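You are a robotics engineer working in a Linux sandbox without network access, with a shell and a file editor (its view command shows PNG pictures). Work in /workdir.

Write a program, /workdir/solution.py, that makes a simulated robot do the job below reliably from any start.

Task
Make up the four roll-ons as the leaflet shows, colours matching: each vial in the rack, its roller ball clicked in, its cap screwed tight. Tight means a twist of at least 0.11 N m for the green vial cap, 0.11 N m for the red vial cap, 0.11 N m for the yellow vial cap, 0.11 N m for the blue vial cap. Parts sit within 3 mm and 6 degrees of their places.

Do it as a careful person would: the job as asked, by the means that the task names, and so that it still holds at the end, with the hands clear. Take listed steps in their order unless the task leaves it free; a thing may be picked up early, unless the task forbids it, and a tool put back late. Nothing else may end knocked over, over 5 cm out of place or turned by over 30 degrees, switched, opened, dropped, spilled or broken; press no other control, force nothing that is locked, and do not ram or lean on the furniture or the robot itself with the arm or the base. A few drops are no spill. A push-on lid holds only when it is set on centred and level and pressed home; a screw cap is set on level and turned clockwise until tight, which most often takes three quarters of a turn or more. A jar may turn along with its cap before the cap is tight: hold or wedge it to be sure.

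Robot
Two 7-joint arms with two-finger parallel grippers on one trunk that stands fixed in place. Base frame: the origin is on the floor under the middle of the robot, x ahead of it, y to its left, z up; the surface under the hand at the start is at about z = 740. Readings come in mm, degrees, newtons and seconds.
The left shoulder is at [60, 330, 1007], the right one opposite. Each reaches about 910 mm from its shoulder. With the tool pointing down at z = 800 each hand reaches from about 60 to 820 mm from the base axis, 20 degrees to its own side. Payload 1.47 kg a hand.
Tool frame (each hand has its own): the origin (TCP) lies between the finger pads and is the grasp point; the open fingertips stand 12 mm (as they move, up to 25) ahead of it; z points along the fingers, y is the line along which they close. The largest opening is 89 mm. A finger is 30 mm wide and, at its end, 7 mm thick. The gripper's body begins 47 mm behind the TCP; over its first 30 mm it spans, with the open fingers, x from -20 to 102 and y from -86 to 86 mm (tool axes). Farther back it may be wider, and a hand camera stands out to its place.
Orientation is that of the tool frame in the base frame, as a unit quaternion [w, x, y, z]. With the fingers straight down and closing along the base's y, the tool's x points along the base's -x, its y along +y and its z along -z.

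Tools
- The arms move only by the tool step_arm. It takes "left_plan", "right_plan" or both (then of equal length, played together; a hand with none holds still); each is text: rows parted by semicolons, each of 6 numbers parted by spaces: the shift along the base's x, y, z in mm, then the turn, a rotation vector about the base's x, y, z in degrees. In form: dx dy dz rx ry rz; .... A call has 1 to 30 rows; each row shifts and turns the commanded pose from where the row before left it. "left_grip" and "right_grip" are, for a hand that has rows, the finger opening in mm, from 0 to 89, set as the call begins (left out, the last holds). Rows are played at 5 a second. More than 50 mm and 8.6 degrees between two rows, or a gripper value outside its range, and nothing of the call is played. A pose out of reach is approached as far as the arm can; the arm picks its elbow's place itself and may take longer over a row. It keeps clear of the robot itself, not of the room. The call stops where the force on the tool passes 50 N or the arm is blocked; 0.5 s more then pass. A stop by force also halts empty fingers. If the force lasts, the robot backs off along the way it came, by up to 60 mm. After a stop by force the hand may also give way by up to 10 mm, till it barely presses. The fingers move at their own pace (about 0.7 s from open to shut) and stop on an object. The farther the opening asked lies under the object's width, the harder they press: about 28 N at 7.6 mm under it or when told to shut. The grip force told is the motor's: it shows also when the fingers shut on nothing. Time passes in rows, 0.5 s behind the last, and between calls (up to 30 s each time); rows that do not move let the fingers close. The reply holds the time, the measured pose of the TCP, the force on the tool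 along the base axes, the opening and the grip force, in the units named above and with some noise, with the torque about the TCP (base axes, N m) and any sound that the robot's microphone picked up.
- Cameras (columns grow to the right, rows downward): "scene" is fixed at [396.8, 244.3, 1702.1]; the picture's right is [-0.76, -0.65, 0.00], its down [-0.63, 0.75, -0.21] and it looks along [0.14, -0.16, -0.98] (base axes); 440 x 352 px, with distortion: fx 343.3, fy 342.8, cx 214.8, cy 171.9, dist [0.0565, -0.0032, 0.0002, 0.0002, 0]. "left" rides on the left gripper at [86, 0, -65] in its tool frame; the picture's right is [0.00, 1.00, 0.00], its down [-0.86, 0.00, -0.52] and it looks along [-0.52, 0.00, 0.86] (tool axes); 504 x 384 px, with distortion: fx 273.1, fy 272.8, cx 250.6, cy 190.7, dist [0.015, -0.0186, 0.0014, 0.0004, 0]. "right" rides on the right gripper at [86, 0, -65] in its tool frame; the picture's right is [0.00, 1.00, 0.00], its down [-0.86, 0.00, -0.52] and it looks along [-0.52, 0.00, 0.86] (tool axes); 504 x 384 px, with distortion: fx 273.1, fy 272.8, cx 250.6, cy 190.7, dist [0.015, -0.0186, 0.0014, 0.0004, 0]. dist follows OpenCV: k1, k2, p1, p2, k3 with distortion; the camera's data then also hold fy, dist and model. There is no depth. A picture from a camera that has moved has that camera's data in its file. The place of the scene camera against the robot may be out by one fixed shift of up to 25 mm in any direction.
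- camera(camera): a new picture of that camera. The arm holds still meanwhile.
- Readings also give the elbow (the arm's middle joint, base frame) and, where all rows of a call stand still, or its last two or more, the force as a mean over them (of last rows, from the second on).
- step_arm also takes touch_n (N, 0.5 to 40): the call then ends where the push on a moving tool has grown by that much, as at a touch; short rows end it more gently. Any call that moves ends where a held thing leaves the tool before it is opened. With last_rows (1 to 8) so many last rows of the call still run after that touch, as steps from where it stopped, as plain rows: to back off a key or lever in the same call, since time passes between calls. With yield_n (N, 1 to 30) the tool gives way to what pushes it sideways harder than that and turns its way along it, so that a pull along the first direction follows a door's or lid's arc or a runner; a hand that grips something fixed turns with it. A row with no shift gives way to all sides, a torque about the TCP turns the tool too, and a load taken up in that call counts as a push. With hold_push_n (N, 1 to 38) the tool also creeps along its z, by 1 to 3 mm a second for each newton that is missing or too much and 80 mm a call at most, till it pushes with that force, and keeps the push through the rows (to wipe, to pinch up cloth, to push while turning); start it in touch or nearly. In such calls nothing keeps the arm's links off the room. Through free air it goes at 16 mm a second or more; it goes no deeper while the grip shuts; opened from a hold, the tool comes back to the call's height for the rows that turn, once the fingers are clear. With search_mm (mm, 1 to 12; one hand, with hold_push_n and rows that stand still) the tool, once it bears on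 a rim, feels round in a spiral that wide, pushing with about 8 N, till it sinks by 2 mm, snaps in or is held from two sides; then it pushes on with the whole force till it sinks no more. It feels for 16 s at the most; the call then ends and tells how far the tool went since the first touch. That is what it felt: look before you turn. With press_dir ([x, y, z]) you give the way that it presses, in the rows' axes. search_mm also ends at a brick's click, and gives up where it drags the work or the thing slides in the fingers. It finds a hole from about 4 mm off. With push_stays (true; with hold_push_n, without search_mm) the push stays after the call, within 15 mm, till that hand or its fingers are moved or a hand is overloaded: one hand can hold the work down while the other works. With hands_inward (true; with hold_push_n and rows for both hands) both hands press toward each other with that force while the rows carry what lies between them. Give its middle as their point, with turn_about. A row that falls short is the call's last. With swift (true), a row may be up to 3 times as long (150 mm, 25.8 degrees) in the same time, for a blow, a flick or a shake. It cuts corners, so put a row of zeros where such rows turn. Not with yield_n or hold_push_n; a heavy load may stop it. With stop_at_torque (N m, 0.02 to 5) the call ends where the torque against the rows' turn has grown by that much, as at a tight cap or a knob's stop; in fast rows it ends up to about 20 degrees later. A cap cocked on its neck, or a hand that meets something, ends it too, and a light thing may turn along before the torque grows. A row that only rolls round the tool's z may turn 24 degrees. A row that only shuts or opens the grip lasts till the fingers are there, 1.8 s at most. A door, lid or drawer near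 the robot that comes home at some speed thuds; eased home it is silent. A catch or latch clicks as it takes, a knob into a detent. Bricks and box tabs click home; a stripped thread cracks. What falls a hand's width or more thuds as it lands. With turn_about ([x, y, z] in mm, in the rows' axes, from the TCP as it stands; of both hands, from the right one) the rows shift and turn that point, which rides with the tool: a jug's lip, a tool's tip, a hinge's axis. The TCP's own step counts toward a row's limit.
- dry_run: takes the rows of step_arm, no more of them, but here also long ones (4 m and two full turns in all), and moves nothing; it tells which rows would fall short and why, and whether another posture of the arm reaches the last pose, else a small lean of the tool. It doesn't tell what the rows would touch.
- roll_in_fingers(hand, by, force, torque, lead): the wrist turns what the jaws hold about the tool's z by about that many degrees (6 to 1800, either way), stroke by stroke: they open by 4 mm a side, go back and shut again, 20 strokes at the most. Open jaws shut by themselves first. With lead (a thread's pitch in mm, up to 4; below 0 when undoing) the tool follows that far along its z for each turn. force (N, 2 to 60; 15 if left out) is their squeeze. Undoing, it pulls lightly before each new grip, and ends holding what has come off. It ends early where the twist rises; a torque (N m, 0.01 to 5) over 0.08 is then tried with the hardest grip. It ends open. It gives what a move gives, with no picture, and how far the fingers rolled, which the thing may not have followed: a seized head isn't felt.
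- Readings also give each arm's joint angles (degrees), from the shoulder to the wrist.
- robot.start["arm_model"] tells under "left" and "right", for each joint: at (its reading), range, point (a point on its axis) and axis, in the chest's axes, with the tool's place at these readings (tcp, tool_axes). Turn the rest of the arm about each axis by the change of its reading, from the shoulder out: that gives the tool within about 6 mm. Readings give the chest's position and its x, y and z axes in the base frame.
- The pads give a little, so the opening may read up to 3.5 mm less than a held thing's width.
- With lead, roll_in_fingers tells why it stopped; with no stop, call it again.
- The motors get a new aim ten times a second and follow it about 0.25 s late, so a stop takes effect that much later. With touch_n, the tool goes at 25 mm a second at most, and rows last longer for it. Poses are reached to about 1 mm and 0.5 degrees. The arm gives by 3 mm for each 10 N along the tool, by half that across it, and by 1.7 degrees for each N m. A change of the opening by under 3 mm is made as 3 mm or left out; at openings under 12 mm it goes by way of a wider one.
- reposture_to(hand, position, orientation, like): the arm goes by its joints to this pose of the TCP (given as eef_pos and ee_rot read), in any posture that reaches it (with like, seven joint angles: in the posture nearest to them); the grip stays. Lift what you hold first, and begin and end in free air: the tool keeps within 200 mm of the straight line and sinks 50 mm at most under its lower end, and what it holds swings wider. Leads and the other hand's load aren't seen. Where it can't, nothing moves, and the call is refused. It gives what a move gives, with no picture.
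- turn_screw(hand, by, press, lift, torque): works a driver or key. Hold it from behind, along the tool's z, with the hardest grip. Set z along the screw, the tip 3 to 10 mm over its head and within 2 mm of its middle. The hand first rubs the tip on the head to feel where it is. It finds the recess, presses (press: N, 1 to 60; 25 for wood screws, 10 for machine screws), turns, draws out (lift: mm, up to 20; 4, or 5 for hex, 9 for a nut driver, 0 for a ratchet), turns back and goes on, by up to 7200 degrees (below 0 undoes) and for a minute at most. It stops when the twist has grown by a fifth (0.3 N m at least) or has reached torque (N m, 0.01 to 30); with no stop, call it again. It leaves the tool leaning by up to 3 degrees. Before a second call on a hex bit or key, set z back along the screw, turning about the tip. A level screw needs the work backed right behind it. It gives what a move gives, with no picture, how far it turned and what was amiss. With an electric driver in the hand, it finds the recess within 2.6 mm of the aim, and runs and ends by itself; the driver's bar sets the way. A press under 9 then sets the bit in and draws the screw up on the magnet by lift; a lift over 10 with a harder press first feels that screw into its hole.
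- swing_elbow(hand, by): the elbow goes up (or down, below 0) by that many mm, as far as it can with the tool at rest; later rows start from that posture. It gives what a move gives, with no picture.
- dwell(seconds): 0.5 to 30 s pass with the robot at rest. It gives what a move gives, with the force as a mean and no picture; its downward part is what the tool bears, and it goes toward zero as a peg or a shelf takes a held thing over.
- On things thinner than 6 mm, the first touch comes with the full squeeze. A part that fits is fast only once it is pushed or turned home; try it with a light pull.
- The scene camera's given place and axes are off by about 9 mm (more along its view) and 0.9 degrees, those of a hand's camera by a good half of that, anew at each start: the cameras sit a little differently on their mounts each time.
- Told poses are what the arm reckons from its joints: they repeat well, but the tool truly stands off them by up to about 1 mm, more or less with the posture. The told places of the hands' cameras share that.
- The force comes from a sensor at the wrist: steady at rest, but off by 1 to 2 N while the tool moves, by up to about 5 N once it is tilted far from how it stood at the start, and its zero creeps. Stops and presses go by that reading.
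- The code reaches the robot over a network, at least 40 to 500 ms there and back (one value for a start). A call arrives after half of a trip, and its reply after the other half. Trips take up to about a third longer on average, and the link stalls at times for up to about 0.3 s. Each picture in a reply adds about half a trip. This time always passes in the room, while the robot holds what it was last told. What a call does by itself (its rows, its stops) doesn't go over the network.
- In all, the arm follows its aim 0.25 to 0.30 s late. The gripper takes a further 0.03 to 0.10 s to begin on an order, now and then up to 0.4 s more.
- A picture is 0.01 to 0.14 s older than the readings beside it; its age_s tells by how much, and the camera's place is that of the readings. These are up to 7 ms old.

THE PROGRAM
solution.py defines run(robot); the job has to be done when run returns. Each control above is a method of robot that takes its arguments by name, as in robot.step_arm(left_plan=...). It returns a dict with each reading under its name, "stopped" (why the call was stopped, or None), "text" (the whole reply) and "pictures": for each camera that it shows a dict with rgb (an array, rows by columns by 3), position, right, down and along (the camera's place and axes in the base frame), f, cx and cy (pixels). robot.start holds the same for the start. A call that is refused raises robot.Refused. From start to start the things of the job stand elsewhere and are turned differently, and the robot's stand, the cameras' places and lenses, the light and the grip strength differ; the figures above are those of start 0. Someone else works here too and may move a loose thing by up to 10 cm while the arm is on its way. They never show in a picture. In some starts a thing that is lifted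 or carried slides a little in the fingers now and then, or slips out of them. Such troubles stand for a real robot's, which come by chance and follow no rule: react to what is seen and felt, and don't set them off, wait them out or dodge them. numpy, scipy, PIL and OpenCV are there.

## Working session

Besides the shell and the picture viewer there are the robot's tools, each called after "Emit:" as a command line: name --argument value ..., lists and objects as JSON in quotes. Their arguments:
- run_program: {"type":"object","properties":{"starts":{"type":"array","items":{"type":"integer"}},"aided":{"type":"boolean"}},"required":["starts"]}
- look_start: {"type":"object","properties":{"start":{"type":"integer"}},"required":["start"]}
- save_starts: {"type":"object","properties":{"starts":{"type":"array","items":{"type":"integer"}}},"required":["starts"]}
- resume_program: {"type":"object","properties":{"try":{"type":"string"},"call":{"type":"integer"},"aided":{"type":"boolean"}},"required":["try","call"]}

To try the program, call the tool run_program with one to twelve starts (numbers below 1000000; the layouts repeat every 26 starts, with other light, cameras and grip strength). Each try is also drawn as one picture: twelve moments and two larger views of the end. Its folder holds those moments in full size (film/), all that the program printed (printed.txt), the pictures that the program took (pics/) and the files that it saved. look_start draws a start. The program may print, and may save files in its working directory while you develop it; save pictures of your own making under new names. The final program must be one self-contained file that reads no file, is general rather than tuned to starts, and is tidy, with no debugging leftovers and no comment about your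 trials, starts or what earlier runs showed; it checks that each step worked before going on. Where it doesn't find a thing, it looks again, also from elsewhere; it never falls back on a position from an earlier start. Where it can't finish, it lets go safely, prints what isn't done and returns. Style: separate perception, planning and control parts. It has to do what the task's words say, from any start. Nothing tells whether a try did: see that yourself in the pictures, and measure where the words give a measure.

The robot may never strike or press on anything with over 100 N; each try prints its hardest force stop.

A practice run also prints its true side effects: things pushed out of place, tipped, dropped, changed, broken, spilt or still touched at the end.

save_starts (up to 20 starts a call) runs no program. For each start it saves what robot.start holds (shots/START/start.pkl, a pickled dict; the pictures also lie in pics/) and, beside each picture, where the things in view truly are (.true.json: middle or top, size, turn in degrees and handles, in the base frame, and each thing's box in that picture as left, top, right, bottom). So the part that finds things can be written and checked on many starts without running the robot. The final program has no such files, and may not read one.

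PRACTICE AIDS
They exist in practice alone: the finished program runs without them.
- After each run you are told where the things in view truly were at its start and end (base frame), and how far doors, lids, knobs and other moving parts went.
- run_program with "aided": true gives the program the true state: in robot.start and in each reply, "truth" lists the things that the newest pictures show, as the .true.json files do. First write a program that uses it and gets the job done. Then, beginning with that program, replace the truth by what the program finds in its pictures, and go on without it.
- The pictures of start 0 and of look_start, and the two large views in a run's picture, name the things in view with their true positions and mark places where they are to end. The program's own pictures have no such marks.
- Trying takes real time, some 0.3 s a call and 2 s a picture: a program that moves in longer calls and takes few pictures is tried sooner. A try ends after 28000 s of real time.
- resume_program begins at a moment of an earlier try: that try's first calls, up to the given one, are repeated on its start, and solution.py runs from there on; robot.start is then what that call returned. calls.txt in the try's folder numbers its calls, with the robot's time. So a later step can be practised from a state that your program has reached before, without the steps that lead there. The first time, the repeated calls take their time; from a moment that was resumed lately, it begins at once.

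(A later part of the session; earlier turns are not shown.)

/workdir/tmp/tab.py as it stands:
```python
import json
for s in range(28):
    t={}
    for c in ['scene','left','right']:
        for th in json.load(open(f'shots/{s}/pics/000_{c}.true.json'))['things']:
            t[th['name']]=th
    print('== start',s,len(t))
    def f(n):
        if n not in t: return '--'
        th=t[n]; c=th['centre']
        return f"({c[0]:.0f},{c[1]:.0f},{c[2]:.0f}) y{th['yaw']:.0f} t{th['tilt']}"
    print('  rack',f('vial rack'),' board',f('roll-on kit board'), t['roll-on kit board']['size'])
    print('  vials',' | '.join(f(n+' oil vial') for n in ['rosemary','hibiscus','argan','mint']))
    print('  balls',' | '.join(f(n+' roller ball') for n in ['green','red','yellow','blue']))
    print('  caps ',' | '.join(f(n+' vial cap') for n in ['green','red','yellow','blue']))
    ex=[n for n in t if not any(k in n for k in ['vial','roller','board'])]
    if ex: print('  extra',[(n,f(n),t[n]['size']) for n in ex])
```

View /workdir/tmp/scene_12.png

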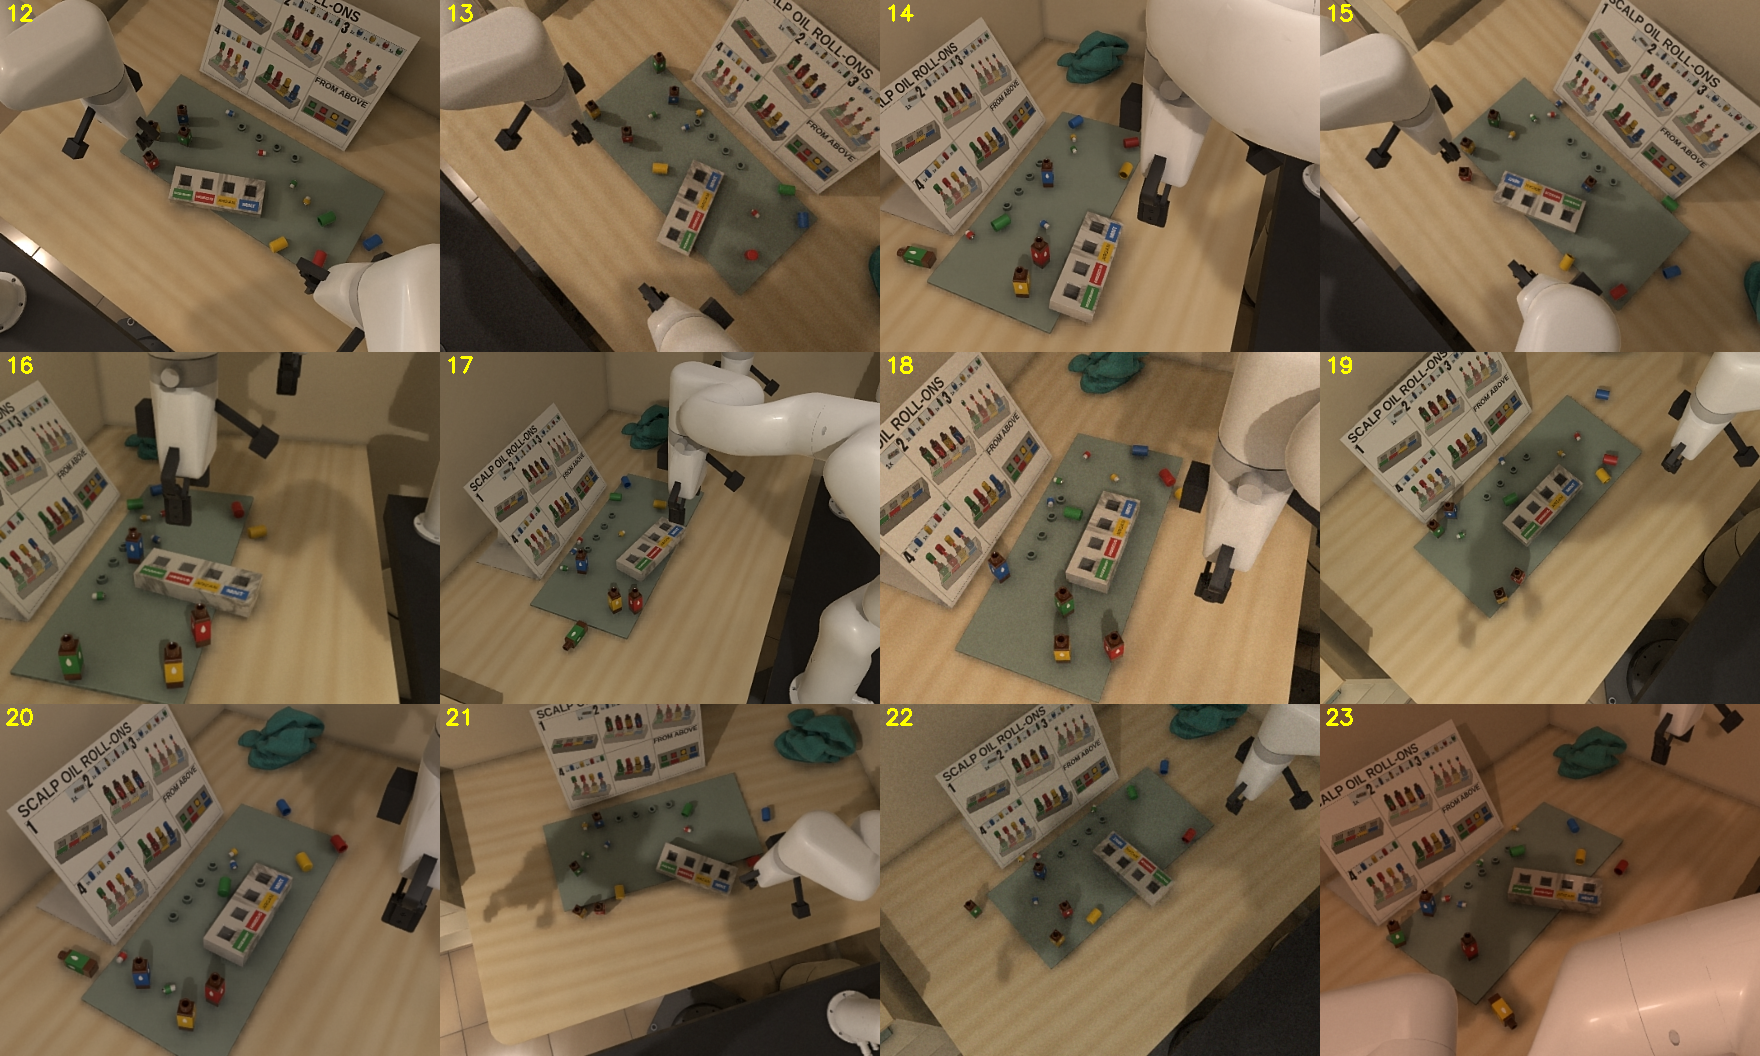

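```bash
cd /workdir; sed -i "s/, t\['roll-on kit board'\]\['size'\])/)/" tmp/tab.py; sed -i 's/range(28)/range(30)/' tmp/tab.py; python3 tmp/tab.py | tail -n +21
```

```text
== start 4 13
  rack (543,-19,764) y-168 t1  board --
  vials (699,364,776) y-13 t0 | (454,199,776) y142 t0 | (503,263,784) y102 t0 | (684,-85,784) y-28 t0
  balls (700,110,755) y89 t90 | (736,159,755) y-137 t90 | (652,220,755) y-72 t90 | (672,72,755) y168 t90
  caps  (717,-146,760) y55 t90 | (510,-215,760) y114 t90 | (417,-117,752) y13 t89 | (663,-330,752) y153 t90
== start 5 14
  rack (532,-59,765) y-81 t0  board (606,-38,749) y-92 t0
  vials (630,245,784) y-28 t0 | (526,139,784) y-16 t0 | (542,193,784) y-39 t0 | (647,-102,784) y9 t0
  balls (613,139,755) y161 t90 | (719,-37,755) y104 t90 | (689,174,755) y-69 t90 | (718,-177,755) y121 t90
  caps  (669,-180,760) y129 t90 | (454,-282,756) y-125 t107 | (492,-220,760) y-144 t90 | (662,-373,752) y115 t90
== start 6 14
  rack (520,4,764) y36 t1  board (603,-4,749) y-87 t0
  vials (766,270,752) y-168 t90 | (475,181,784) y127 t0 | (489,253,784) y-25 t0 | (768,-95,773) y-179 t45
  balls (705,-138,755) y69 t90 | (614,195,755) y-16 t90 | (647,208,755) y9 t90 | (755,84,747) y-153 t90
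  caps  (704,-177,760) y131 t90 | (534,-274,760) y-42 t90 | (439,-131,752) y166 t90 | (610,-330,752) y-90 t90
== start 7 15
  rack (579,14,765) y-101 t0  board --
  vials (772,338,776) y-18 t0 | (617,239,784) y98 t0 | (569,242,784) y-60 t0 | (757,178,784) y-130 t0
  balls (706,121,755) y-162 t90 | (810,208,747) y-66 t90 | (664,-62,755) y89 t90 | (693,-155,755) y-180 t90
  caps  (790,-97,759) y79 t90 | (564,-238,760) y70 t90 | (598,-157,760) y100 t90 | (633,-240,760) y140 t90
  extra [('folded yellow t-shirt', '(851,802,878) y-91 t0', [215.0, 244.0, 21.0])]
== start 8 14
  rack (520,103,764) y-30 t1  board (618,60,749) y-90 t0
  vials (755,372,776) y-115 t0 | (529,235,784) y128 t0 | (538,297,784) y113 t0 | (746,173,784) y37 t0
  balls (766,-74,747) y-4 t90 | (715,-131,755) y65 t90 | (669,1,755) y22 t90 | (743,68,755) y2 t90
  caps  (694,-64,760) y-70 t90 | (519,-134,760) y-4 t90 | (559,-70,760) y36 t90 | (624,-255,752) y96 t90
== start 9 14
  rack (571,-112,765) y94 t0  board (618,-140,749) y-90 t0
  vials (652,135,784) y-52 t0 | (415,49,752) y52 t90 | (568,100,784) y-70 t0 | (601,41,784) y42 t0
  balls (737,-77,755) y-176 t90 | (656,-267,755) y-153 t90 | (728,-313,755) y123 t90 | (657,-147,755) y169 t90
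  caps  (614,-339,760) y163 t90 | (531,-356,760) y137 t90 | (533,-274,760) y-47 t90 | (741,-395,760) y141 t90
== start 10 14
  rack (489,-111,763) y172 t1  board (620,-29,749) y-91 t0
  vials (599,201,784) y79 t0 | (518,123,784) y-80 t0 | (520,219,784) y-126 t0 | (745,139,784) y109 t0
  balls (661,-144,755) y-134 t90 | (744,-137,755) y-161 t90 | (706,-170,755) y12 t90 | (660,26,755) y-132 t90
  caps  (695,-215,760) y-103 t90 | (491,-289,760) y-37 t89 | (548,-32,760) y-23 t90 | (707,-306,760) y-83 t90
== start 11 14
  rack (576,-45,765) y-92 t0  board (616,-47,749) y-92 t0
  vials (639,322,776) y-22 t0 | (514,113,784) y-136 t0 | (504,186,784) y-129 t0 | (712,-105,784) y63 t0
  balls (711,-59,755) y-165 t90 | (730,-191,755) y93 t90 | (700,135,755) y116 t90 | (640,-29,755) y106 t90
  caps  (723,-229,760) y100 t90 | (466,-270,756) y-140 t73 | (555,-192,760) y94 t90 | (617,-307,760) y144 t90
== start 12 14
  rack (525,81,765) y-65 t0  board (616,52,749) y-88 t0
  vials (590,221,784) y-81 t0 | (495,248,784) y76 t0 | (559,291,784) y-68 t0 | (632,258,784) y-140 t0
  balls (644,-52,755) y135 t90 | (667,53,755) y-144 t90 | (625,-98,755) y75 t90 | (713,173,755) y177 t90
  caps  (615,-155,760) y-101 t90 | (527,-187,760) y79 t90 | (503,-98,760) y152 t90 | (628,-264,752) y-116 t90
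== start 13 14
  rack (543,-162,764) y21 t1  board (620,-96,749) y-91 t0
  vials (740,148,784) y-14 t0 | (554,66,784) y-39 t0 | (538,170,784) y176 t0 | (705,61,784) y44 t0
  balls (642,66,755) y-104 t90 | (644,-277,755) y177 t90 | (728,-10,755) y-107 t90 | (678,-14,755) y-110 t90
  caps  (736,-289,760) y38 t90 | (565,-335,765) y-91 t0 | (557,-45,760) y42 t90 | (711,-365,760) y134 t90
== start 14 14
  rack (479,105,763) y-84 t8  board (618,-40,749) y-90 t0
  vials (798,215,752) y-173 t90 | (568,130,784) y-102 t0 | (568,200,784) y-70 t0 | (654,-65,784) y-66 t0
  balls (649,-190,755) y-141 t90 | (729,133,755) y-90 t90 | (668,-229,755) y-148 t90 | (605,49,755) y-141 t90
  caps  (687,83,760) y158 t90 | (526,-265,760) y121 t90 | (503,-166,760) y-177 t90 | (688,-286,760) y157 t90
== start 15 14
  rack (534,-74,765) y114 t0  board (618,-90,749) y-90 t0
  vials (601,156,784) y-151 t0 | (452,101,776) y-137 t0 | (505,149,784) y17 t0 | (649,-129,784) y95 t0
  balls (680,95,755) y163 t90 | (721,68,755) y-129 t90 | (609,101,755) y-77 t90 | (760,80,747) y-96 t90
  caps  (763,-298,752) y1 t89 | (518,-349,760) y77 t90 | (481,-221,757) y144 t111 | (641,-406,752) y-27 t90
== start 16 14
  rack (520,-37,764) y172 t1  board (607,-93,749) y-91 t0
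  vials (650,179,784) y104 t0 | (487,83,784) y31 t0 | (506,164,784) y108 t0 | (656,-90,784) y0 t0
  balls (679,26,755) y-75 t90 | (650,-252,755) y-53 t90 | (684,-225,755) y-69 t90 | (637,-155,755) y66 t90
  caps  (723,-270,759) y112 t90 | (494,-292,760) y-160 t90 | (443,-228,752) y122 t90 | (692,-343,760) y133 t90
== start 17 14
  rack (538,75,765) y-103 t0  board (618,60,749) y-90 t0
  vials (599,393,752) y84 t90 | (502,269,784) y-120 t0 | (548,286,784) y-126 t0 | (679,206,784) y12 t0
  balls (724,222,755) y-77 t90 | (737,116,755) y-171 t90 | (643,48,755) y160 t90 | (732,160,755) y178 t90
  caps  (725,-89,760) y104 t90 | (561,-157,760) y-166 t90 | (588,-107,760) y98 t90 | (728,-170,760) y-139 t90
== start 18 14
  rack (622,18,765) y-89 t0  board (662,20,749) y-89 t0
  vials (637,180,784) y-33 t0 | (530,224,784) y-131 t0 | (606,258,784) y-69 t0 | (778,157,784) y-113 t0
  balls (774,-99,755) y88 t90 | (747,-195,755) y171 t90 | (664,-151,755) y-117 t90 | (766,-38,755) y-152 t90
  caps  (708,-24,760) y93 t90 | (555,-188,760) y46 t90 | (508,-153,752) y50 t90 | (636,-249,760) y105 t90
== start 19 14
  rack (616,-22,765) y-91 t0  board (656,-22,749) y-91 t0
  vials (771,197,784) y-2 t0 | (543,156,784) y10 t0 | (543,216,784) y153 t0 | (776,140,784) y-53 t0
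  balls (721,167,755) y150 t90 | (675,-230,755) y-116 t90 | (676,-163,755) y91 t90 | (781,-49,755) y-113 t90
  caps  (691,19,760) y160 t90 | (567,-230,760) y116 t90 | (554,-183,760) y76 t90 | (705,-374,752) y28 t90
== start 20 13
  rack (578,60,765) y-90 t0  board --
  vials (796,301,752) y4 t90 | (551,240,784) y1 t0 | (568,300,784) y-70 t0 | (672,275,784) y-59 t0
  balls (626,267,755) y157 t90 | (732,255,755) y169 t90 | (683,-69,755) y158 t90 | (665,-37,755) y-117 t90
  caps  (651,28,760) y163 t90 | (498,-201,760) y19 t90 | (540,-113,760) y116 t90 | (653,-260,752) y-41 t90
== start 21 15
  rack (539,-73,763) y-127 t4  board (665,16,749) y-90 t0
  vials (635,241,784) y21 t0 | (511,210,776) y-106 t0 | (520,264,776) y-45 t0 | (753,147,784) y-86 t0
  balls (673,208,755) y-47 t90 | (661,-87,755) y140 t90 | (757,188,755) y-102 t90 | (685,143,755) y-135 t90
  caps  (716,-105,760) y47 t90 | (518,-234,752) y94 t90 | (542,147,759) y81 t90 | (638,-318,752) y-16 t90
  extra [('folded yellow t-shirt', '(851,802,878) y-91 t0', [215.0, 244.0, 21.0])]
== start 22 14
  rack (543,-80,764) y5 t1  board (620,-47,749) y-90 t0
  vials (727,291,776) y6 t0 | (569,123,784) y-102 t0 | (527,185,784) y100 t0 | (692,105,784) y31 t0
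  balls (746,-125,755) y-145 t90 | (743,80,755) y-64 t90 | (767,115,747) y11 t90 | (647,161,755) y-119 t90
  caps  (710,-238,760) y65 t90 | (513,-257,760) y11 t90 | (515,80,760) y9 t90 | (714,-367,752) y-139 t90
== start 23 13
  rack (526,18,764) y-151 t1  board --
  vials (712,330,784) y-24 t0 | (570,260,784) y-106 t0 | (432,317,752) y-84 t90 | (719,234,784) y117 t0
  balls (729,56,755) y11 t90 | (713,186,755) y-34 t90 | (741,-97,755) y-90 t90 | (676,178,755) y-61 t90
  caps  (681,-31,760) y-27 t90 | (448,-151,752) y4 t90 | (544,-112,760) y28 t90 | (623,-195,760) y57 t90
== start 24 14
  rack (566,61,765) y-90 t0  board (606,60,749) y-90 t0
  vials (587,268,784) y-148 t0 | (449,256,776) y-37 t0 | (525,313,784) y-178 t0 | (724,208,784) y-90 t0
  balls (655,154,755) y154 t90 | (729,274,755) y53 t90 | (651,-67,755) y-157 t90 | (628,-31,755) y-153 t90
  caps  (724,-139,760) y121 t90 | (506,-201,760) y-35 t90 | (481,-89,760) y102 t90 | (618,-273,752) y50 t90
== start 25 15
  rack (584,-128,765) y58 t0  board --
  vials (859,93,752) y-114 t90 | (555,81,784) y0 t0 | (618,100,784) y-70 t0 | (660,19,784) y-87 t0
  balls (710,-116,755) y-127 t90 | (714,-43,755) y163 t90 | (680,-266,755) y140 t90 | (818,-339,747) y30 t90
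  caps  (717,-264,760) y168 t90 | (557,-396,760) y52 t90 | (561,-276,760) y134 t90 | (679,-396,760) y-126 t90
  extra [('folded yellow t-shirt', '(851,652,878) y-91 t0', [215.0, 244.0, 21.0])]
== start 26 14
  rack (524,25,764) y-7 t1  board (618,60,749) y-90 t0
  vials (691,288,784) y-46 t0 | (553,244,784) y49 t0 | (504,289,784) y-85 t0 | (618,272,784) y55 t0
  balls (738,261,755) y96 t90 | (723,211,755) y-2 t90 | (724,-86,755) y14 t90 | (724,93,755) y-45 t90
  caps  (742,12,760) y-173 t90 | (526,-164,760) y137 t90 | (491,-118,760) y-145 t90 | (594,-271,752) y-148 t90
== start 27 14
  rack (539,9,764) y163 t1  board (618,-40,749) y-90 t0
  vials (629,285,776) y53 t0 | (491,143,784) y155 t0 | (568,200,784) y-70 t0 | (629,178,784) y-59 t0
  balls (730,-15,755) y-177 t90 | (626,140,755) y-168 t90 | (689,173,755) y-15 t90 | (739,37,755) y-118 t90
  caps  (715,-249,760) y-24 t90 | (549,-248,760) y23 t90 | (550,-151,760) y13 t90 | (592,-152,760) y-89 t90
== start 28 14
  rack (578,-40,765) y-90 t0  board (618,-40,749) y-90 t0
  vials (658,306,776) y-50 t0 | (504,114,784) y-91 t0 | (431,250,752) y-52 t90 | (663,-83,784) y-15 t0
  balls (660,-131,755) y-25 t90 | (654,111,755) y157 t90 | (725,153,755) y147 t90 | (733,-232,755) y171 t90
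  caps  (661,-22,760) y163 t90 | (451,-234,752) y178 t90 | (575,-195,760) y147 t90 | (587,-354,752) y-174 t90
== start 29 15
  rack (575,37,765) y-88 t0  board (615,38,749) y-88 t0
  vials (627,405,776) y95 t0 | (489,222,784) y154 t0 | (483,296,784) y-96 t0 | (661,55,784) y45 t0
  balls (716,135,755) y164 t90 | (709,-138,755) y130 t90 | (652,96,755) y-109 t90 | (646,225,755) y133 t90
  caps  (640,-104,760) y76 t90 | (566,-184,760) y105 t90 | (532,-113,760) y73 t90 | (668,-306,752) y72 t89Traceback (most recent call last):
  File "/workdir/tmp/tab.py", line 17, in <module>
    if ex: print('  extra',[(n,f(n),t[n]['size']) for n in ex])
                               ~^^^
  File "/workdir/tmp/tab.py", line 11, in f
    return f"({c[0]:.0f},{c[1]:.0f},{c[2]:.0f}) y{th['yaw']:.0f} t{th['tilt']}"
                                                  ~~^^^^^^^
KeyError: 'yaw'
```

```bash
cd /workdir; cat > tmp/base.py <<'E'
import numpy as np, time, pickle
from scipy.spatial.transform import Rotation as Rot
def R_of(q): return Rot.from_quat([q[1],q[2],q[3],q[0]]).as_matrix()
def Rz(d): return Rot.from_euler('z',d,degrees=True).as_matrix()
def Ry(d): return Rot.from_euler('y',d,degrees=True).as_matrix()
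def Rx(d): return Rot.from_euler('x',d,degrees=True).as_matrix()
DOWN=np.diag([-1.,1,-1])
def ori(yaw=0,tilt=0): return Rz(yaw)@DOWN@Ry(tilt)
class Bot:
    def __init__(s,robot):
        s.r=robot; s.last=robot.start; s.log=[]
    def pose(s,h): return np.array(s.last[h+'_eef_pos']),R_of(s.last[h+'_ee_rot'])
    def call(s,name,**k):
        t=time.time()
        rep=getattr(s.r,name)(**k)
        if 'left_eef_pos' in rep: s.last=rep
        s.log.append((name,k,rep))
        print('##',len(s.log),name,{a:(b if len(str(b))<60 else '...') for a,b in k.items()},'real %.1f'%(time.time()-t),'pics',list(rep.get('pictures',{})),'stopped',rep.get('stopped'))
        return rep
    def move(s,h,p=None,R=None,grip=None,step=40,astep=8,**k):
        p0,R0=s.pose(h)
        p=p0 if p is None else np.array(p,float); R=R0 if R is None else R
        rv=Rot.from_matrix(R@R0.T).as_rotvec(degrees=True); d=p-p0
        n=int(max(1,np.ceil(np.linalg.norm(d)/step),np.ceil(np.linalg.norm(rv)/astep)))
        row=' '.join('%.3f'%v for v in np.r_[d,rv]/n)
        while n>0:
            m=min(n,30); n-=m
            a={h+'_plan':';'.join([row]*m)}
            if grip is not None: a[h+'_grip']=grip
            rep=s.call('step_arm',**a,**k)
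            if rep['stopped']: break
        print('   ',h,rep[h+'_eef_pos'],'err',np.round(np.array(rep[h+'_eef_pos'])-p,1),'F',rep[h+'_ft_force'],'gap',rep[h+'_finger_gap'],'t',rep['time'],'q',rep[h+'_joint angles'])
        return rep
    def look(s,h,cam_pos,R):
        return s.move(h,np.array(cam_pos)-R@np.array([86,0,-65.]),R)
    def shot(s,h): return s.call('camera',camera=h)
    def save(s): pickle.dump(s.log,open('log.pkl','wb'))
E
cat tmp/base.py > solution.py; cat >> solution.py <<'E'
def run(robot):
    import os
    print(os.getcwd(), os.listdir('.'), os.cpu_count(), [a for a in dir(robot) if a[0]!='_'])
    b=Bot(robot)
    rep=b.move('left',[600,100,1000],ori(0,0))
    print(rep['text']); print(list(rep.keys()))
    rep=b.shot('left'); print(rep['text']); print(list(rep.keys()))
    b.move('left',[640,60,950],ori(0,-40)); b.shot('left')
    b.move('left',[740,130,920],ori(0,-35),grip=89); b.shot('left')
    b.move('left',[740,0,920],ori(0,-35),grip=89); b.shot('left')
    b.move('left',[700,100,900],ori(0,0),grip=60); b.shot('left')
    b.move('left',[720,100,810],ori(0,0),grip=40); b.shot('left')
    b.move('left',[720,-86,810],ori(0,0),grip=24); b.shot('left')
    b.move('left',[720,-86,880],ori(0,0),grip=15); b.shot('left')
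    b.move('left',[560,244,870],ori(0,0),grip=0); b.shot('left')
    b.move('left',[560,25,870],ori(0,0),grip=89); b.shot('left')
    b.move('right',[510,-160,820],ori(0,0),grip=89); b.shot('right')
    b.move('left',[400,200,900],ori(0,0),grip=89)
    for g in [89,70,55,40,30,24,15,0]:
        b.move('left',[400,200,780],ori(0,0),grip=g)
        b.move('left',[400,200,745],ori(0,0),grip=g,step=2,touch_n=3)
    b.move('left',[400,200,900],ori(0,0),grip=89)
    b.save()
E
```

```text
(no output)
```

Emit:
run_program --starts '[0]' --aided true

```text
start 0: the program ran to its end; ended at 76 s after 40 calls; force stops 0; side effects: none; picture: runs/004_start0/film.png
truly, at the start (base frame, mm): vial rack middle [524.0, 25.0, 764.0], turned -7.0 degrees; rosemary oil vial middle [691.0, 288.0, 784.0], turned -46.0 degrees; hibiscus oil vial middle [553.0, 244.0, 784.0], turned 49.0 degrees; argan oil vial middle [504.0, 289.0, 784.0], turned -85.0 degrees; mint oil vial middle [618.0, 272.0, 784.0], turned 55.0 degrees; green roller ball middle [738.0, 261.0, 755.0], turned 96.0 degrees; green vial cap middle [742.0, 12.0, 760.0], turned -173.0 degrees; red roller ball middle [723.0, 211.0, 755.0], turned -2.0 degrees; red vial cap middle [526.0, -164.0, 760.0], turned 137.0 degrees; yellow roller ball middle [724.0, -86.0, 755.0], turned 14.0 degrees; yellow vial cap middle [491.0, -118.0, 760.0], turned -145.0 degrees; blue roller ball middle [724.0, 93.0, 755.0], turned -45.0 degrees; blue vial cap middle [594.0, -271.0, 752.0], turned -148.0 degrees; roll-on kit board middle [618.0, 60.0, 749.0], turned -90.0 degrees
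truly, at the end (base frame, mm): vial rack middle [524.0, 25.0, 764.0], turned -7.0 degrees; rosemary oil vial middle [691.0, 288.0, 784.0], turned -46.0 degrees; hibiscus oil vial middle [553.0, 244.0, 784.0], turned 49.0 degrees; argan oil vial middle [504.0, 289.0, 784.0], turned -85.0 degrees; mint oil vial middle [618.0, 272.0, 784.0], turned 55.0 degrees; green roller ball middle [738.0, 261.0, 755.0], turned 96.0 degrees; green vial cap middle [742.0, 12.0, 760.0], turned -173.0 degrees; red roller ball middle [723.0, 211.0, 755.0], turned -2.0 degrees; red vial cap middle [526.0, -164.0, 760.0], turned 137.0 degrees; yellow roller ball middle [724.0, -86.0, 755.0], turned 14.0 degrees; yellow vial cap middle [491.0, -118.0, 760.0], turned -145.0 degrees; blue roller ball middle [724.0, 93.0, 755.0], turned -45.0 degrees; blue vial cap middle [594.0, -271.0, 752.0], turned -148.0 degrees; roll-on kit board middle [618.0, 60.0, 749.0], turned -90.0 degrees; teal t-shirt middle [759.0, -488.0, 775.0], its own corners (two of the hem, then the upper outer ends) [[700.0, -513.0, 741.0], [750.0, -466.0, 741.0], [865.0, -499.0, 741.0], [784.0, -528.0, 741.0]], the middle of its top edge [775.0, -510.0, 817.0], 17% lying open; roll-on leaflet middle [877.0, 68.0, 873.0], turned -92.0 degrees
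arm {'left_plan': '...', 'left_grip': 30, 'touch_n': 3} real 1.8 pics [] stopped stopped in row 10 (left hand): the force on the tool changed by as much as was asked; the commanded pose now lies on the row's line, as far along as the tool got
    left [399.6, 199.5, 765.1] err [-0.4 -0.5 20.1] F [-0.2, 0.3, 1.0] gap 29.7 t 60.3 q [19.4, 5.2, 1.5, 151.0, -0.4, 23.8, -158.6]
## 34 step_arm {'left_plan': '0.400 0.500 14.900 0.000 0.000 0.000', 'left_grip': 24} real 1.1 pics [] stopped None
    left [400.1, 200.2, 779.9] err [ 0.1  0.2 -0.1] F [0.0, 0.4, -0.1] gap 23.8 t 62.0 q [19.3, 2.3, 1.6, 150.9, -0.2, 26.8, -158.9]
## 35 step_arm {'left_plan': '...', 'left_grip': 24, 'touch_n': 3} real 1.8 pics [] stopped stopped in row 10 (left hand): the force on the tool changed by as much as was asked; the commanded pose now lies on the row's line, as far along as the tool got
    left [400.3, 200.1, 765.4] err [ 0.3  0.1 20.4] F [-0.1, 0.3, 0.2] gap 23.8 t 64.9 q [19.2, 5.2, 1.7, 151.0, -0.5, 23.9, -158.7]
## 36 step_arm {'left_plan': '-0.300 -0.100 14.600 0.000 0.000 0.000', 'left_grip': 15} real 1.0 pics [] stopped None
    left [399.5, 200.2, 779.9] err [-0.5  0.2 -0.1] F [-0.1, 0.1, 0.1] gap 14.9 t 66.6 q [19.1, 2.3, 1.8, 151.0, -0.2, 26.7, -158.9]
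## 37 step_arm {'left_plan': '...', 'left_grip': 15, 'touch_n': 3} real 1.6 pics [] stopped stopped in row 10 (left hand): the force on the tool changed by as much as was asked; the commanded pose now lies on the row's line, as far along as the tool got
    left [399.3, 200.1, 765.6] err [-0.7  0.1 20.6] F [-0.1, 0.0, 0.2] gap 14.9 t 69.4 q [19.0, 5.1, 1.9, 151.1, -0.5, 23.9, -158.7]
## 38 step_arm {'left_plan': '0.700 -0.100 14.400 0.000 0.000 0.000', 'left_grip': 0} real 1.3 pics [] stopped None
    left [400.9, 199.8, 779.8] err [ 0.9 -0.2 -0.2] F [-0.1, 0.2, -0.2] gap 0.0 t 71.1 q [18.9, 2.5, 2.0, 150.7, -0.3, 26.8, -158.9]
## 39 step_arm {'left_plan': '...', 'left_grip': 0, 'touch_n': 3} real 2.1 pics [] stopped stopped in row 10 (left hand): the force on the tool changed by as much as was asked; the commanded pose now lies on the row's line, as far along as the tool got
    left [399.9, 200.3, 764.4] err [-0.1  0.3 19.4] F [0.2, 0.0, 0.1] gap 0.0 t 74.1 q [18.8, 5.3, 2.1, 151.0, -0.6, 23.7, -158.6]
## 40 step_arm {'left_plan': '...', 'left_grip': 89} real 1.2 pics [] stopped None
    left [399.1, 199.8, 900.5] err [-0.9 -0.2  0.5] F [-0.1, 0.2, 0.0] gap 88.8 t 76.0 q [18.9, -15.5, 2.1, 144.7, 0.6, 50.6, -159.5]
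```

```bash
cd /workdir; ls -R runs/004_start0; cut -c1-330 runs/004_start0/printed.txt | head -120; head -5 runs/004_start0/calls.txt | cut -c1-300
```

```text
runs/004_start0:
calls.txt
film
film.png
log.pkl
pics
printed.txt
solution.py

runs/004_start0/film:
00_0s.png
01_5s.png
02_11s.png
03_25s.png
04_32s.png
05_37s.png
06_43s.png
07_48s.png
08_56s.png
09_69s.png
10_76s.png
11_76s.png

runs/004_start0/pics:
000_left.json
000_left.png
000_right.json
000_right.png
000_scene.json
000_scene.png
002_left.json
002_left.png
004_left.json
004_left.png
007_left.json
007_left.png
010_left.json
010_left.png
012_left.json
012_left.png
015_left.json
015_left.png
017_left.json
017_left.png
019_left.json
019_left.png
022_left.json
022_left.png
024_left.json
024_left.png
027_right.json
027_right.png
/workdir/runs/004_start0 ['.link', 'solution.py', 'printed.txt', 'pics'] 2 ['Refused', 'start']
## 1 step_arm {'left_plan': '...'} real 1.7 pics [] stopped None
    left [599.4, 100.1, 999.4] err [-0.6  0.1 -0.6] F [0.0, 0.2, -0.4] gap 88.8 t 2.1 q [35.6, 23.0, -16.1, 82.3, 6.4, 75.7, -160.8]
time: 2.1
left_eef_pos: [599.4, 100.1, 999.4]
left_ee_rot: [-0.001, 0.0, 1.0, 0.0]
left_ft_force: [0.0, 0.2, -0.4]
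left_moment: [-0.02, 0.0, 0.01]
left_finger_gap: 88.8
left_grasp_force: 0.1
left_joint angles: [35.6, 23.0, -16.1, 82.3, 6.4, 75.7, -160.8]
left_elbow: [199.2, 247.9, 1257.1]
right_eef_pos: [430.0, -172.2, 1048.9]
right_ee_rot: [0.001, 0.0, 1.0, 0.0]
right_ft_force: [-0.3, -0.2, -0.1]
right_moment: [0.03, -0.05, 0.0]
right_finger_gap: 88.8
right_grasp_force: 0.1
right_joint angles: [84.4, -25.9, -50.2, 118.2, -20.0, 79.6, -139.0]
right_elbow: [91.0, -431.0, 1285.0]
left joints allow a turn about the tool's z of: [20.0, -360.0]
chest position: [-0.0, 0.0, 1006.8]
chest axes: [[1.0, -0.0001, 0.0], [0.0001, 1.0, 0.0], [0.0, 0.0, 1.0]]
['stopped', 'text', 'time', 'left_eef_pos', 'left_ee_rot', 'left_ft_force', 'left_moment', 'left_finger_gap', 'left_grasp_force', 'left_joint angles', 'left_elbow', 'right_eef_pos', 'right_ee_rot', 'right_ft_force', 'right_moment', 'right_finger_gap', 'right_grasp_force', 'right_joint angles', 'right_elbow', "left joints allow a
## 2 camera {'camera': 'left'} real 0.7 pics ['left'] stopped None
taken
['stopped', 'text', 'taken', 'truth', 'pictures']
## 3 step_arm {'left_plan': '...'} real 1.7 pics [] stopped None
    left [640.3, 59.5, 950.8] err [ 0.3 -0.5  0.8] F [1.6, 0.0, -1.4] gap 88.8 t 4.9 q [55.8, 18.0, -31.5, 114.6, -31.9, 16.3, -123.4]
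## 4 camera {'camera': 'left'} real 0.8 pics ['left'] stopped None
## 5 step_arm {'left_plan': '...', 'left_grip': 89} real 1.5 pics [] stopped None
    left [740.6, 130.5, 919.5] err [ 0.6  0.5 -0.5] F [1.8, -0.1, -0.7] gap 88.8 t 7.4 q [29.3, 31.1, -13.8, 97.3, -12.8, 19.6, -149.3]
## 6 camera {'camera': 'left'} real 0.6 pics ['left'] stopped None
## 7 step_arm {'left_plan': '...', 'left_grip': 89} real 1.8 pics [] stopped None
    left [740.7, 0.2, 920.5] err [0.7 0.2 0.5] F [1.5, 0.1, -0.8] gap 88.8 t 10.6 q [40.5, 41.6, -16.5, 80.0, -12.7, 29.3, -139.7]
## 8 camera {'camera': 'left'} real 0.7 pics ['left'] stopped None
## 9 step_arm {'left_plan': '...', 'left_grip': 60} real 1.9 pics [] stopped None
    left [699.5, 99.3, 900.5] err [-0.5 -0.7  0.5] F [-0.1, 0.2, 0.0] gap 60.1 t 14.0 q [21.6, 48.0, -3.1, 57.5, 2.1, 74.5, -161.1]
## 10 camera {'camera': 'left'} real 0.6 pics ['left'] stopped None
## 11 step_arm {'left_plan': '...', 'left_grip': 40} real 1.7 pics [] stopped None
    left [720.3, 100.6, 810.5] err [0.3 0.6 0.5] F [-0.3, 0.2, -0.2] gap 39.9 t 17.0 q [20.0, 58.3, -1.8, 54.2, 1.8, 67.6, -161.7]
## 12 camera {'camera': 'left'} real 0.8 pics ['left'] stopped None
## 13 step_arm {'left_plan': '...', 'left_grip': 24} real 1.5 pics [] stopped None
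    left [719.1, 33.9, 808.8] err [ -0.9 119.9  -1.2] F [0.0, 0.1, 0.1] gap 24.1 t 19.8 q [24.3, 77.7, -0.9, 18.9, 1.0, 83.4, -156.1]
## 14 camera {'camera': 'left'} real 0.6 pics ['left'] stopped None
## 15 step_arm {'left_plan': '...', 'left_grip': 15} real 1.0 pics [] stopped None
    left [717.5, 31.2, 810.8] err [ -2.5 117.2 -69.2] F [0.1, 0.1, -0.1] gap 14.9 t 21.5 q [24.5, 77.6, -0.9, 18.8, 1.0, 83.7, -155.8]
## 16 camera {'camera': 'left'} real 0.6 pics ['left'] stopped None
## 17 step_arm {'left_plan': '...', 'left_grip': 0} real 2.6 pics [] stopped None
    left [559.7, 243.2, 870.7] err [-0.3 -0.8  0.7] F [0.0, -0.4, -0.5] gap 0.0 t 25.0 q [11.6, 13.5, -1.9, 116.8, 0.9, 49.7, -170.9]
## 18 camera {'camera': 'left'} real 0.8 pics ['left'] stopped None
## 19 step_arm {'left_plan': '...', 'left_grip': 89} real 2.1 pics [] stopped None
    left [560.6, 26.2, 869.6] err [ 0.6  1.2 -0.4] F [0.0, 0.0, -0.1] gap 88.8 t 28.6 q [28.1, 27.5, 3.8, 96.4, -2.3, 56.2, -147.0]
## 20 camera {'camera': 'left'} real 0.6 pics ['left'] stopped None
## 21 step_arm {'right_plan': '...', 'right_grip': 89} real 1.5 pics [] stopped None
    right [509.6, -160.1, 820.0] err [-0.4 -0.1  0. ] F [0.0, -0.1, 0.3] gap 88.8 t 31.6 q [66.1, 21.0, -46.7, 124.2, 22.3, 43.4, -175.3]
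## 22 camera {'camera': 'right'} real 0.7 pics ['right'] stopped None
## 23 step_arm {'left_plan': '...', 'left_grip': 89} real 1.8 pics [] stopped None
    left [400.0, 199.1, 900.0] err [ 0.  -0.9  0. ] F [0.0, 0.2, -0.2] gap 88.8 t 35.1 q [20.5, -15.0, 0.5, 144.2, 0.3, 51.0, -158.9]
## 24 step_arm {'left_plan': '...', 'left_grip': 89} real 1.1 pics [] stopped None
    left [400.1, 200.3, 779.7] err [ 0.1  0.3 -0.3] F [0.2, 0.3, -0.3] gap 88.8 t 36.9 q [20.5, 2.4, 0.3, 150.9, 0.1, 26.8, -159.5]
## 25 step_arm {'left_plan': '...', 'left_grip': 89, 'touch_n': 3} real 3.0 pics [] stopped stopped in row 17 (left hand): the force on the tool changed by as much as was asked; the commanded pose now lies on the row's line, as far along as the tool got
    left [400.2, 200.1, 752.5] err [0.2 0.1 7.5] F [-0.1, 0.5, 0.8] gap 88.8 t 41.4 q [20.4, 7.7, 0.5, 151.0, -0.4, 21.1, -158.8]
## 26 step_arm {'left_plan': '-0.200 -0.100 27.500 0.000 0.115 0.115', 'left_grip': 70} real 1.1 pics [] stopped None
    left [399.2, 199.8, 779.8] err [-0.8 -0.2 -0.2] F [0.0, 0.1, -0.1] gap 69.6 t 43.1 q [20.3, 2.2, 0.8, 151.1, -0.3, 26.5, -158.8]
## 27 step_arm {'left_plan': '...', 'left_grip': 70, 'touch_n': 3} real 2.1 pics [] stopped stopped in row 13 (left hand): the force on the tool changed by as much as was asked; the commanded pose now lies on the row's line, as far along as the tool got
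    left [399.6, 199.8, 759.0] err [-0.4 -0.2 14. ] F [0.0, 0.5, 0.5] gap 69.6 t 46.6 q [20.1, 6.3, 0.9, 151.2, -0.4, 22.3, -158.7]
## 28 step_arm {'left_plan': '0.400 0.200 21.000 0.000 0.115 0.000', 'left_grip': 55} real 1.0 pics [] stopped None
    left [400.1, 200.6, 780.0] err [0.1 0.6 0. ] F [-0.2, 0.3, -0.2] gap 54.8 t 48.3 q [19.9, 2.3, 1.0, 151.0, -0.2, 26.5, -158.9]
## 29 step_arm {'left_plan': '...', 'left_grip': 55, 'touch_n': 3} real 1.9 pics [] stopped stopped in row 12 (left hand): the force on the tool changed by as much as was asked; the commanded pose now lies on the row's line, as far along as the tool got
    left [400.5, 199.9, 762.3] err [ 0.5 -0.1 17.3] F [-0.3, 0.2, 0.6] gap 54.8 t 51.5 q [19.9, 5.9, 1.0, 150.7, -0.9, 23.7, -158.2]
## 30 step_arm {'left_plan': '-0.500 0.100 17.700 -0.344 -0.229 0.000', 'left_grip': 40} real 0.8 pics [] stopped None
    left [399.1, 200.4, 779.5] err [-0.9  0.4 -0.5] F [-0.2, 0.2, -0.2] gap 39.6 t 52.7 q [19.7, 2.2, 1.3, 151.1, -0.2, 26.5, -158.9]
## 31 step_arm {'left_plan': '...', 'left_grip': 40, 'touch_n': 3} real 1.7 pics [] stopped stopped in row 10 (left hand): the force on the tool changed by as much as was asked; the commanded pose now lies on the row's line, as far along as the tool got
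    left [400.6, 200.6, 764.2] err [ 0.6  0.6 19.2] F [-0.4, 0.3, 1.0] gap 39.6 t 55.7 q [19.5, 5.4, 1.3, 151.0, -0.4, 23.5, -158.9]
## 32 step_arm {'left_plan': '-0.600 -0.600 15.800 0.000 0.115 0.000', 'left_grip': 30} real 1.1 pics [] stopped None
    left [399.6, 199.6, 780.0] err [-0.4 -0.4  0. ] F [0.0, 0.2, -0.3] gap 29.7 t 57.4 q [19.3, 2.4, 1.5, 150.7, 0.7, 27.1, -159.7]
## 33 step_arm {'left_plan': '...', 'left_grip': 30, 'touch_n': 3} real 1.8 pics [] stopped stopped in row 10 (left hand): the force on the tool changed by as much as was asked; the commanded pose now lies on the row's line, as far along as the tool got
    left [399.6, 199.5, 765.1] err [-0.4 -0.5 20.1] F [-0.2, 0.3, 1.0] gap 29.7 t 60.3 q [19.4, 5.2, 1.5, 151.0, -0.4, 23.8, -158.6]
## 34 step_arm {'left_plan': '0.400 0.500 14.900 0.000 0.000 0.000', 'left_grip': 24} real 1.1 pics [] stopped None
    left [400.1, 200.2, 779.9] err [ 0.1  0.2 -0.1] F [0.0, 0.4, -0.1] gap 23.8 t 62.0 q [19.3, 2.3, 1.6, 150.9, -0.2, 26.8, -158.9]
## 35 step_arm {'left_plan': '...', 'left_grip': 24, 'touch_n': 3} real 1.8 pics [] stopped stopped in row 10 (left hand): the force on the tool changed by as much as was asked; the commanded pose now lies on the row's line, as far along as the tool got
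    left [400.3, 200.1, 765.4] err [ 0.3  0.1 20.4] F [-0.1, 0.3, 0.2] gap 23.8 t 64.9 q [19.2, 5.2, 1.7, 151.0, -0.5, 23.9, -158.7]
## 36 step_arm {'left_plan': '-0.300 -0.100 14.600 0.000 0.000 0.000', 'left_grip': 15} real 1.0 pics [] stopped None
    left [399.5, 200.2, 779.9] err [-0.5  0.2 -0.1] F [-0.1, 0.1, 0.1] gap 14.9 t 66.6 q [19.1, 2.3, 1.8, 151.0, -0.2, 26.7, -158.9]
## 37 step_arm {'left_plan': '...', 'left_grip': 15, 'touch_n': 3} real 1.6 pics [] stopped stopped in row 10 (left hand): the force on the tool changed by as much as was asked; the commanded pose now lies on the row's line, as far along as the tool got
    left [399.3, 200.1, 765.6] err [-0.7  0.1 20.6] F [-0.1, 0.0, 0.2] gap 14.9 t 69.4 q [19.0, 5.1, 1.9, 151.1, -0.5, 23.9, -158.7]
## 38 step_arm {'left_plan': '0.700 -0.100 14.400 0.000 0.000 0.000', 'left_grip': 0} real 1.3 pics [] stopped None
    left [400.9, 199.8, 779.8] err [ 0.9 -0.2 -0.2] F [-0.1, 0.2, -0.2] gap 0.0 t 71.1 q [18.9, 2.5, 2.0, 150.7, -0.3, 26.8, -158.9]
## 39 step_arm {'left_plan': '...', 'left_grip': 0, 'touch_n': 3} real 2.1 pics [] stopped stopped in row 10 (left hand): the force on the tool changed by as much as was asked; the commanded pose now lies on the row's line, as far along as the tool got
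    left [399.9, 200.3, 764.4] err [-0.1  0.3 19.4] F [0.2, 0.0, 0.1] gap 0.0 t 74.1 q [18.8, 5.3, 2.1, 151.0, -0.6, 23.7, -158.6]
## 40 step_arm {'left_plan': '...', 'left_grip': 89} real 1.2 pics [] stopped None
    left [399.1, 199.8, 900.5] err [-0.9 -0.2  0.5] F [-0.1, 0.2, 0.0] gap 88.8 t 76.0 q [18.9, -15.5, 2.1, 144.7, 0.6, 50.6, -159.5]
1 2.1 s step_arm
2 2.5 s camera
3 4.9 s step_arm
4 5.3 s camera
5 7.4 s step_arm
```

```bash
cd /workdir; cat > tmp/m.py <<'E'
import sys,cv2,numpy as np
# usage: m.py out cols scale files...
out,cols,sc=sys.argv[1],int(sys.argv[2]),float(sys.argv[3])
ims=[]
for f in sys.argv[4:]:
    crop=None
    if '@' in f: f,c=f.split('@'); crop=[int(v) for v in c.split(',')]
    im=cv2.imread(f)
    if crop: im=im[crop[1]:crop[3],crop[0]:crop[2]]
    im=cv2.resize(im,None,fx=sc,fy=sc,interpolation=cv2.INTER_CUBIC)
    cv2.putText(im,f.split('/')[-1][:-4],(4,14),0,0.5,(0,255,255),1)
    ims.append(im)
H=max(i.shape[0] for i in ims);W=max(i.shape[1] for i in ims)
ims=[cv2.copyMakeBorder(i,0,H-i.shape[0],0,W-i.shape[1],0) for i in ims]
while len(ims)%cols: ims.append(ims[0]*0)
cv2.imwrite(out,np.vstack([np.hstack(ims[i:i+cols]) for i in range(0,len(ims),cols)]))
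E
P=runs/004_start0/pics; python3 - <<'E'
import cv2,numpy as np
P='/workdir/runs/004_start0/pics/'
ims=[cv2.resize(cv2.imread(P+n)[::-1,::-1],None,fx=2,fy=2,interpolation=cv2.INTER_CUBIC) for n in ['007_left.png','010_left.png']]
cv2.imwrite('/workdir/tmp/a.png',np.hstack(ims))
E
python3 tmp/m.py tmp/b.png 3 1.3 $P/012_left.png $P/015_left.png $P/017_left.png $P/022_left.png $P/024_left.png $P/027_right.png
```

```text
(no output)
```

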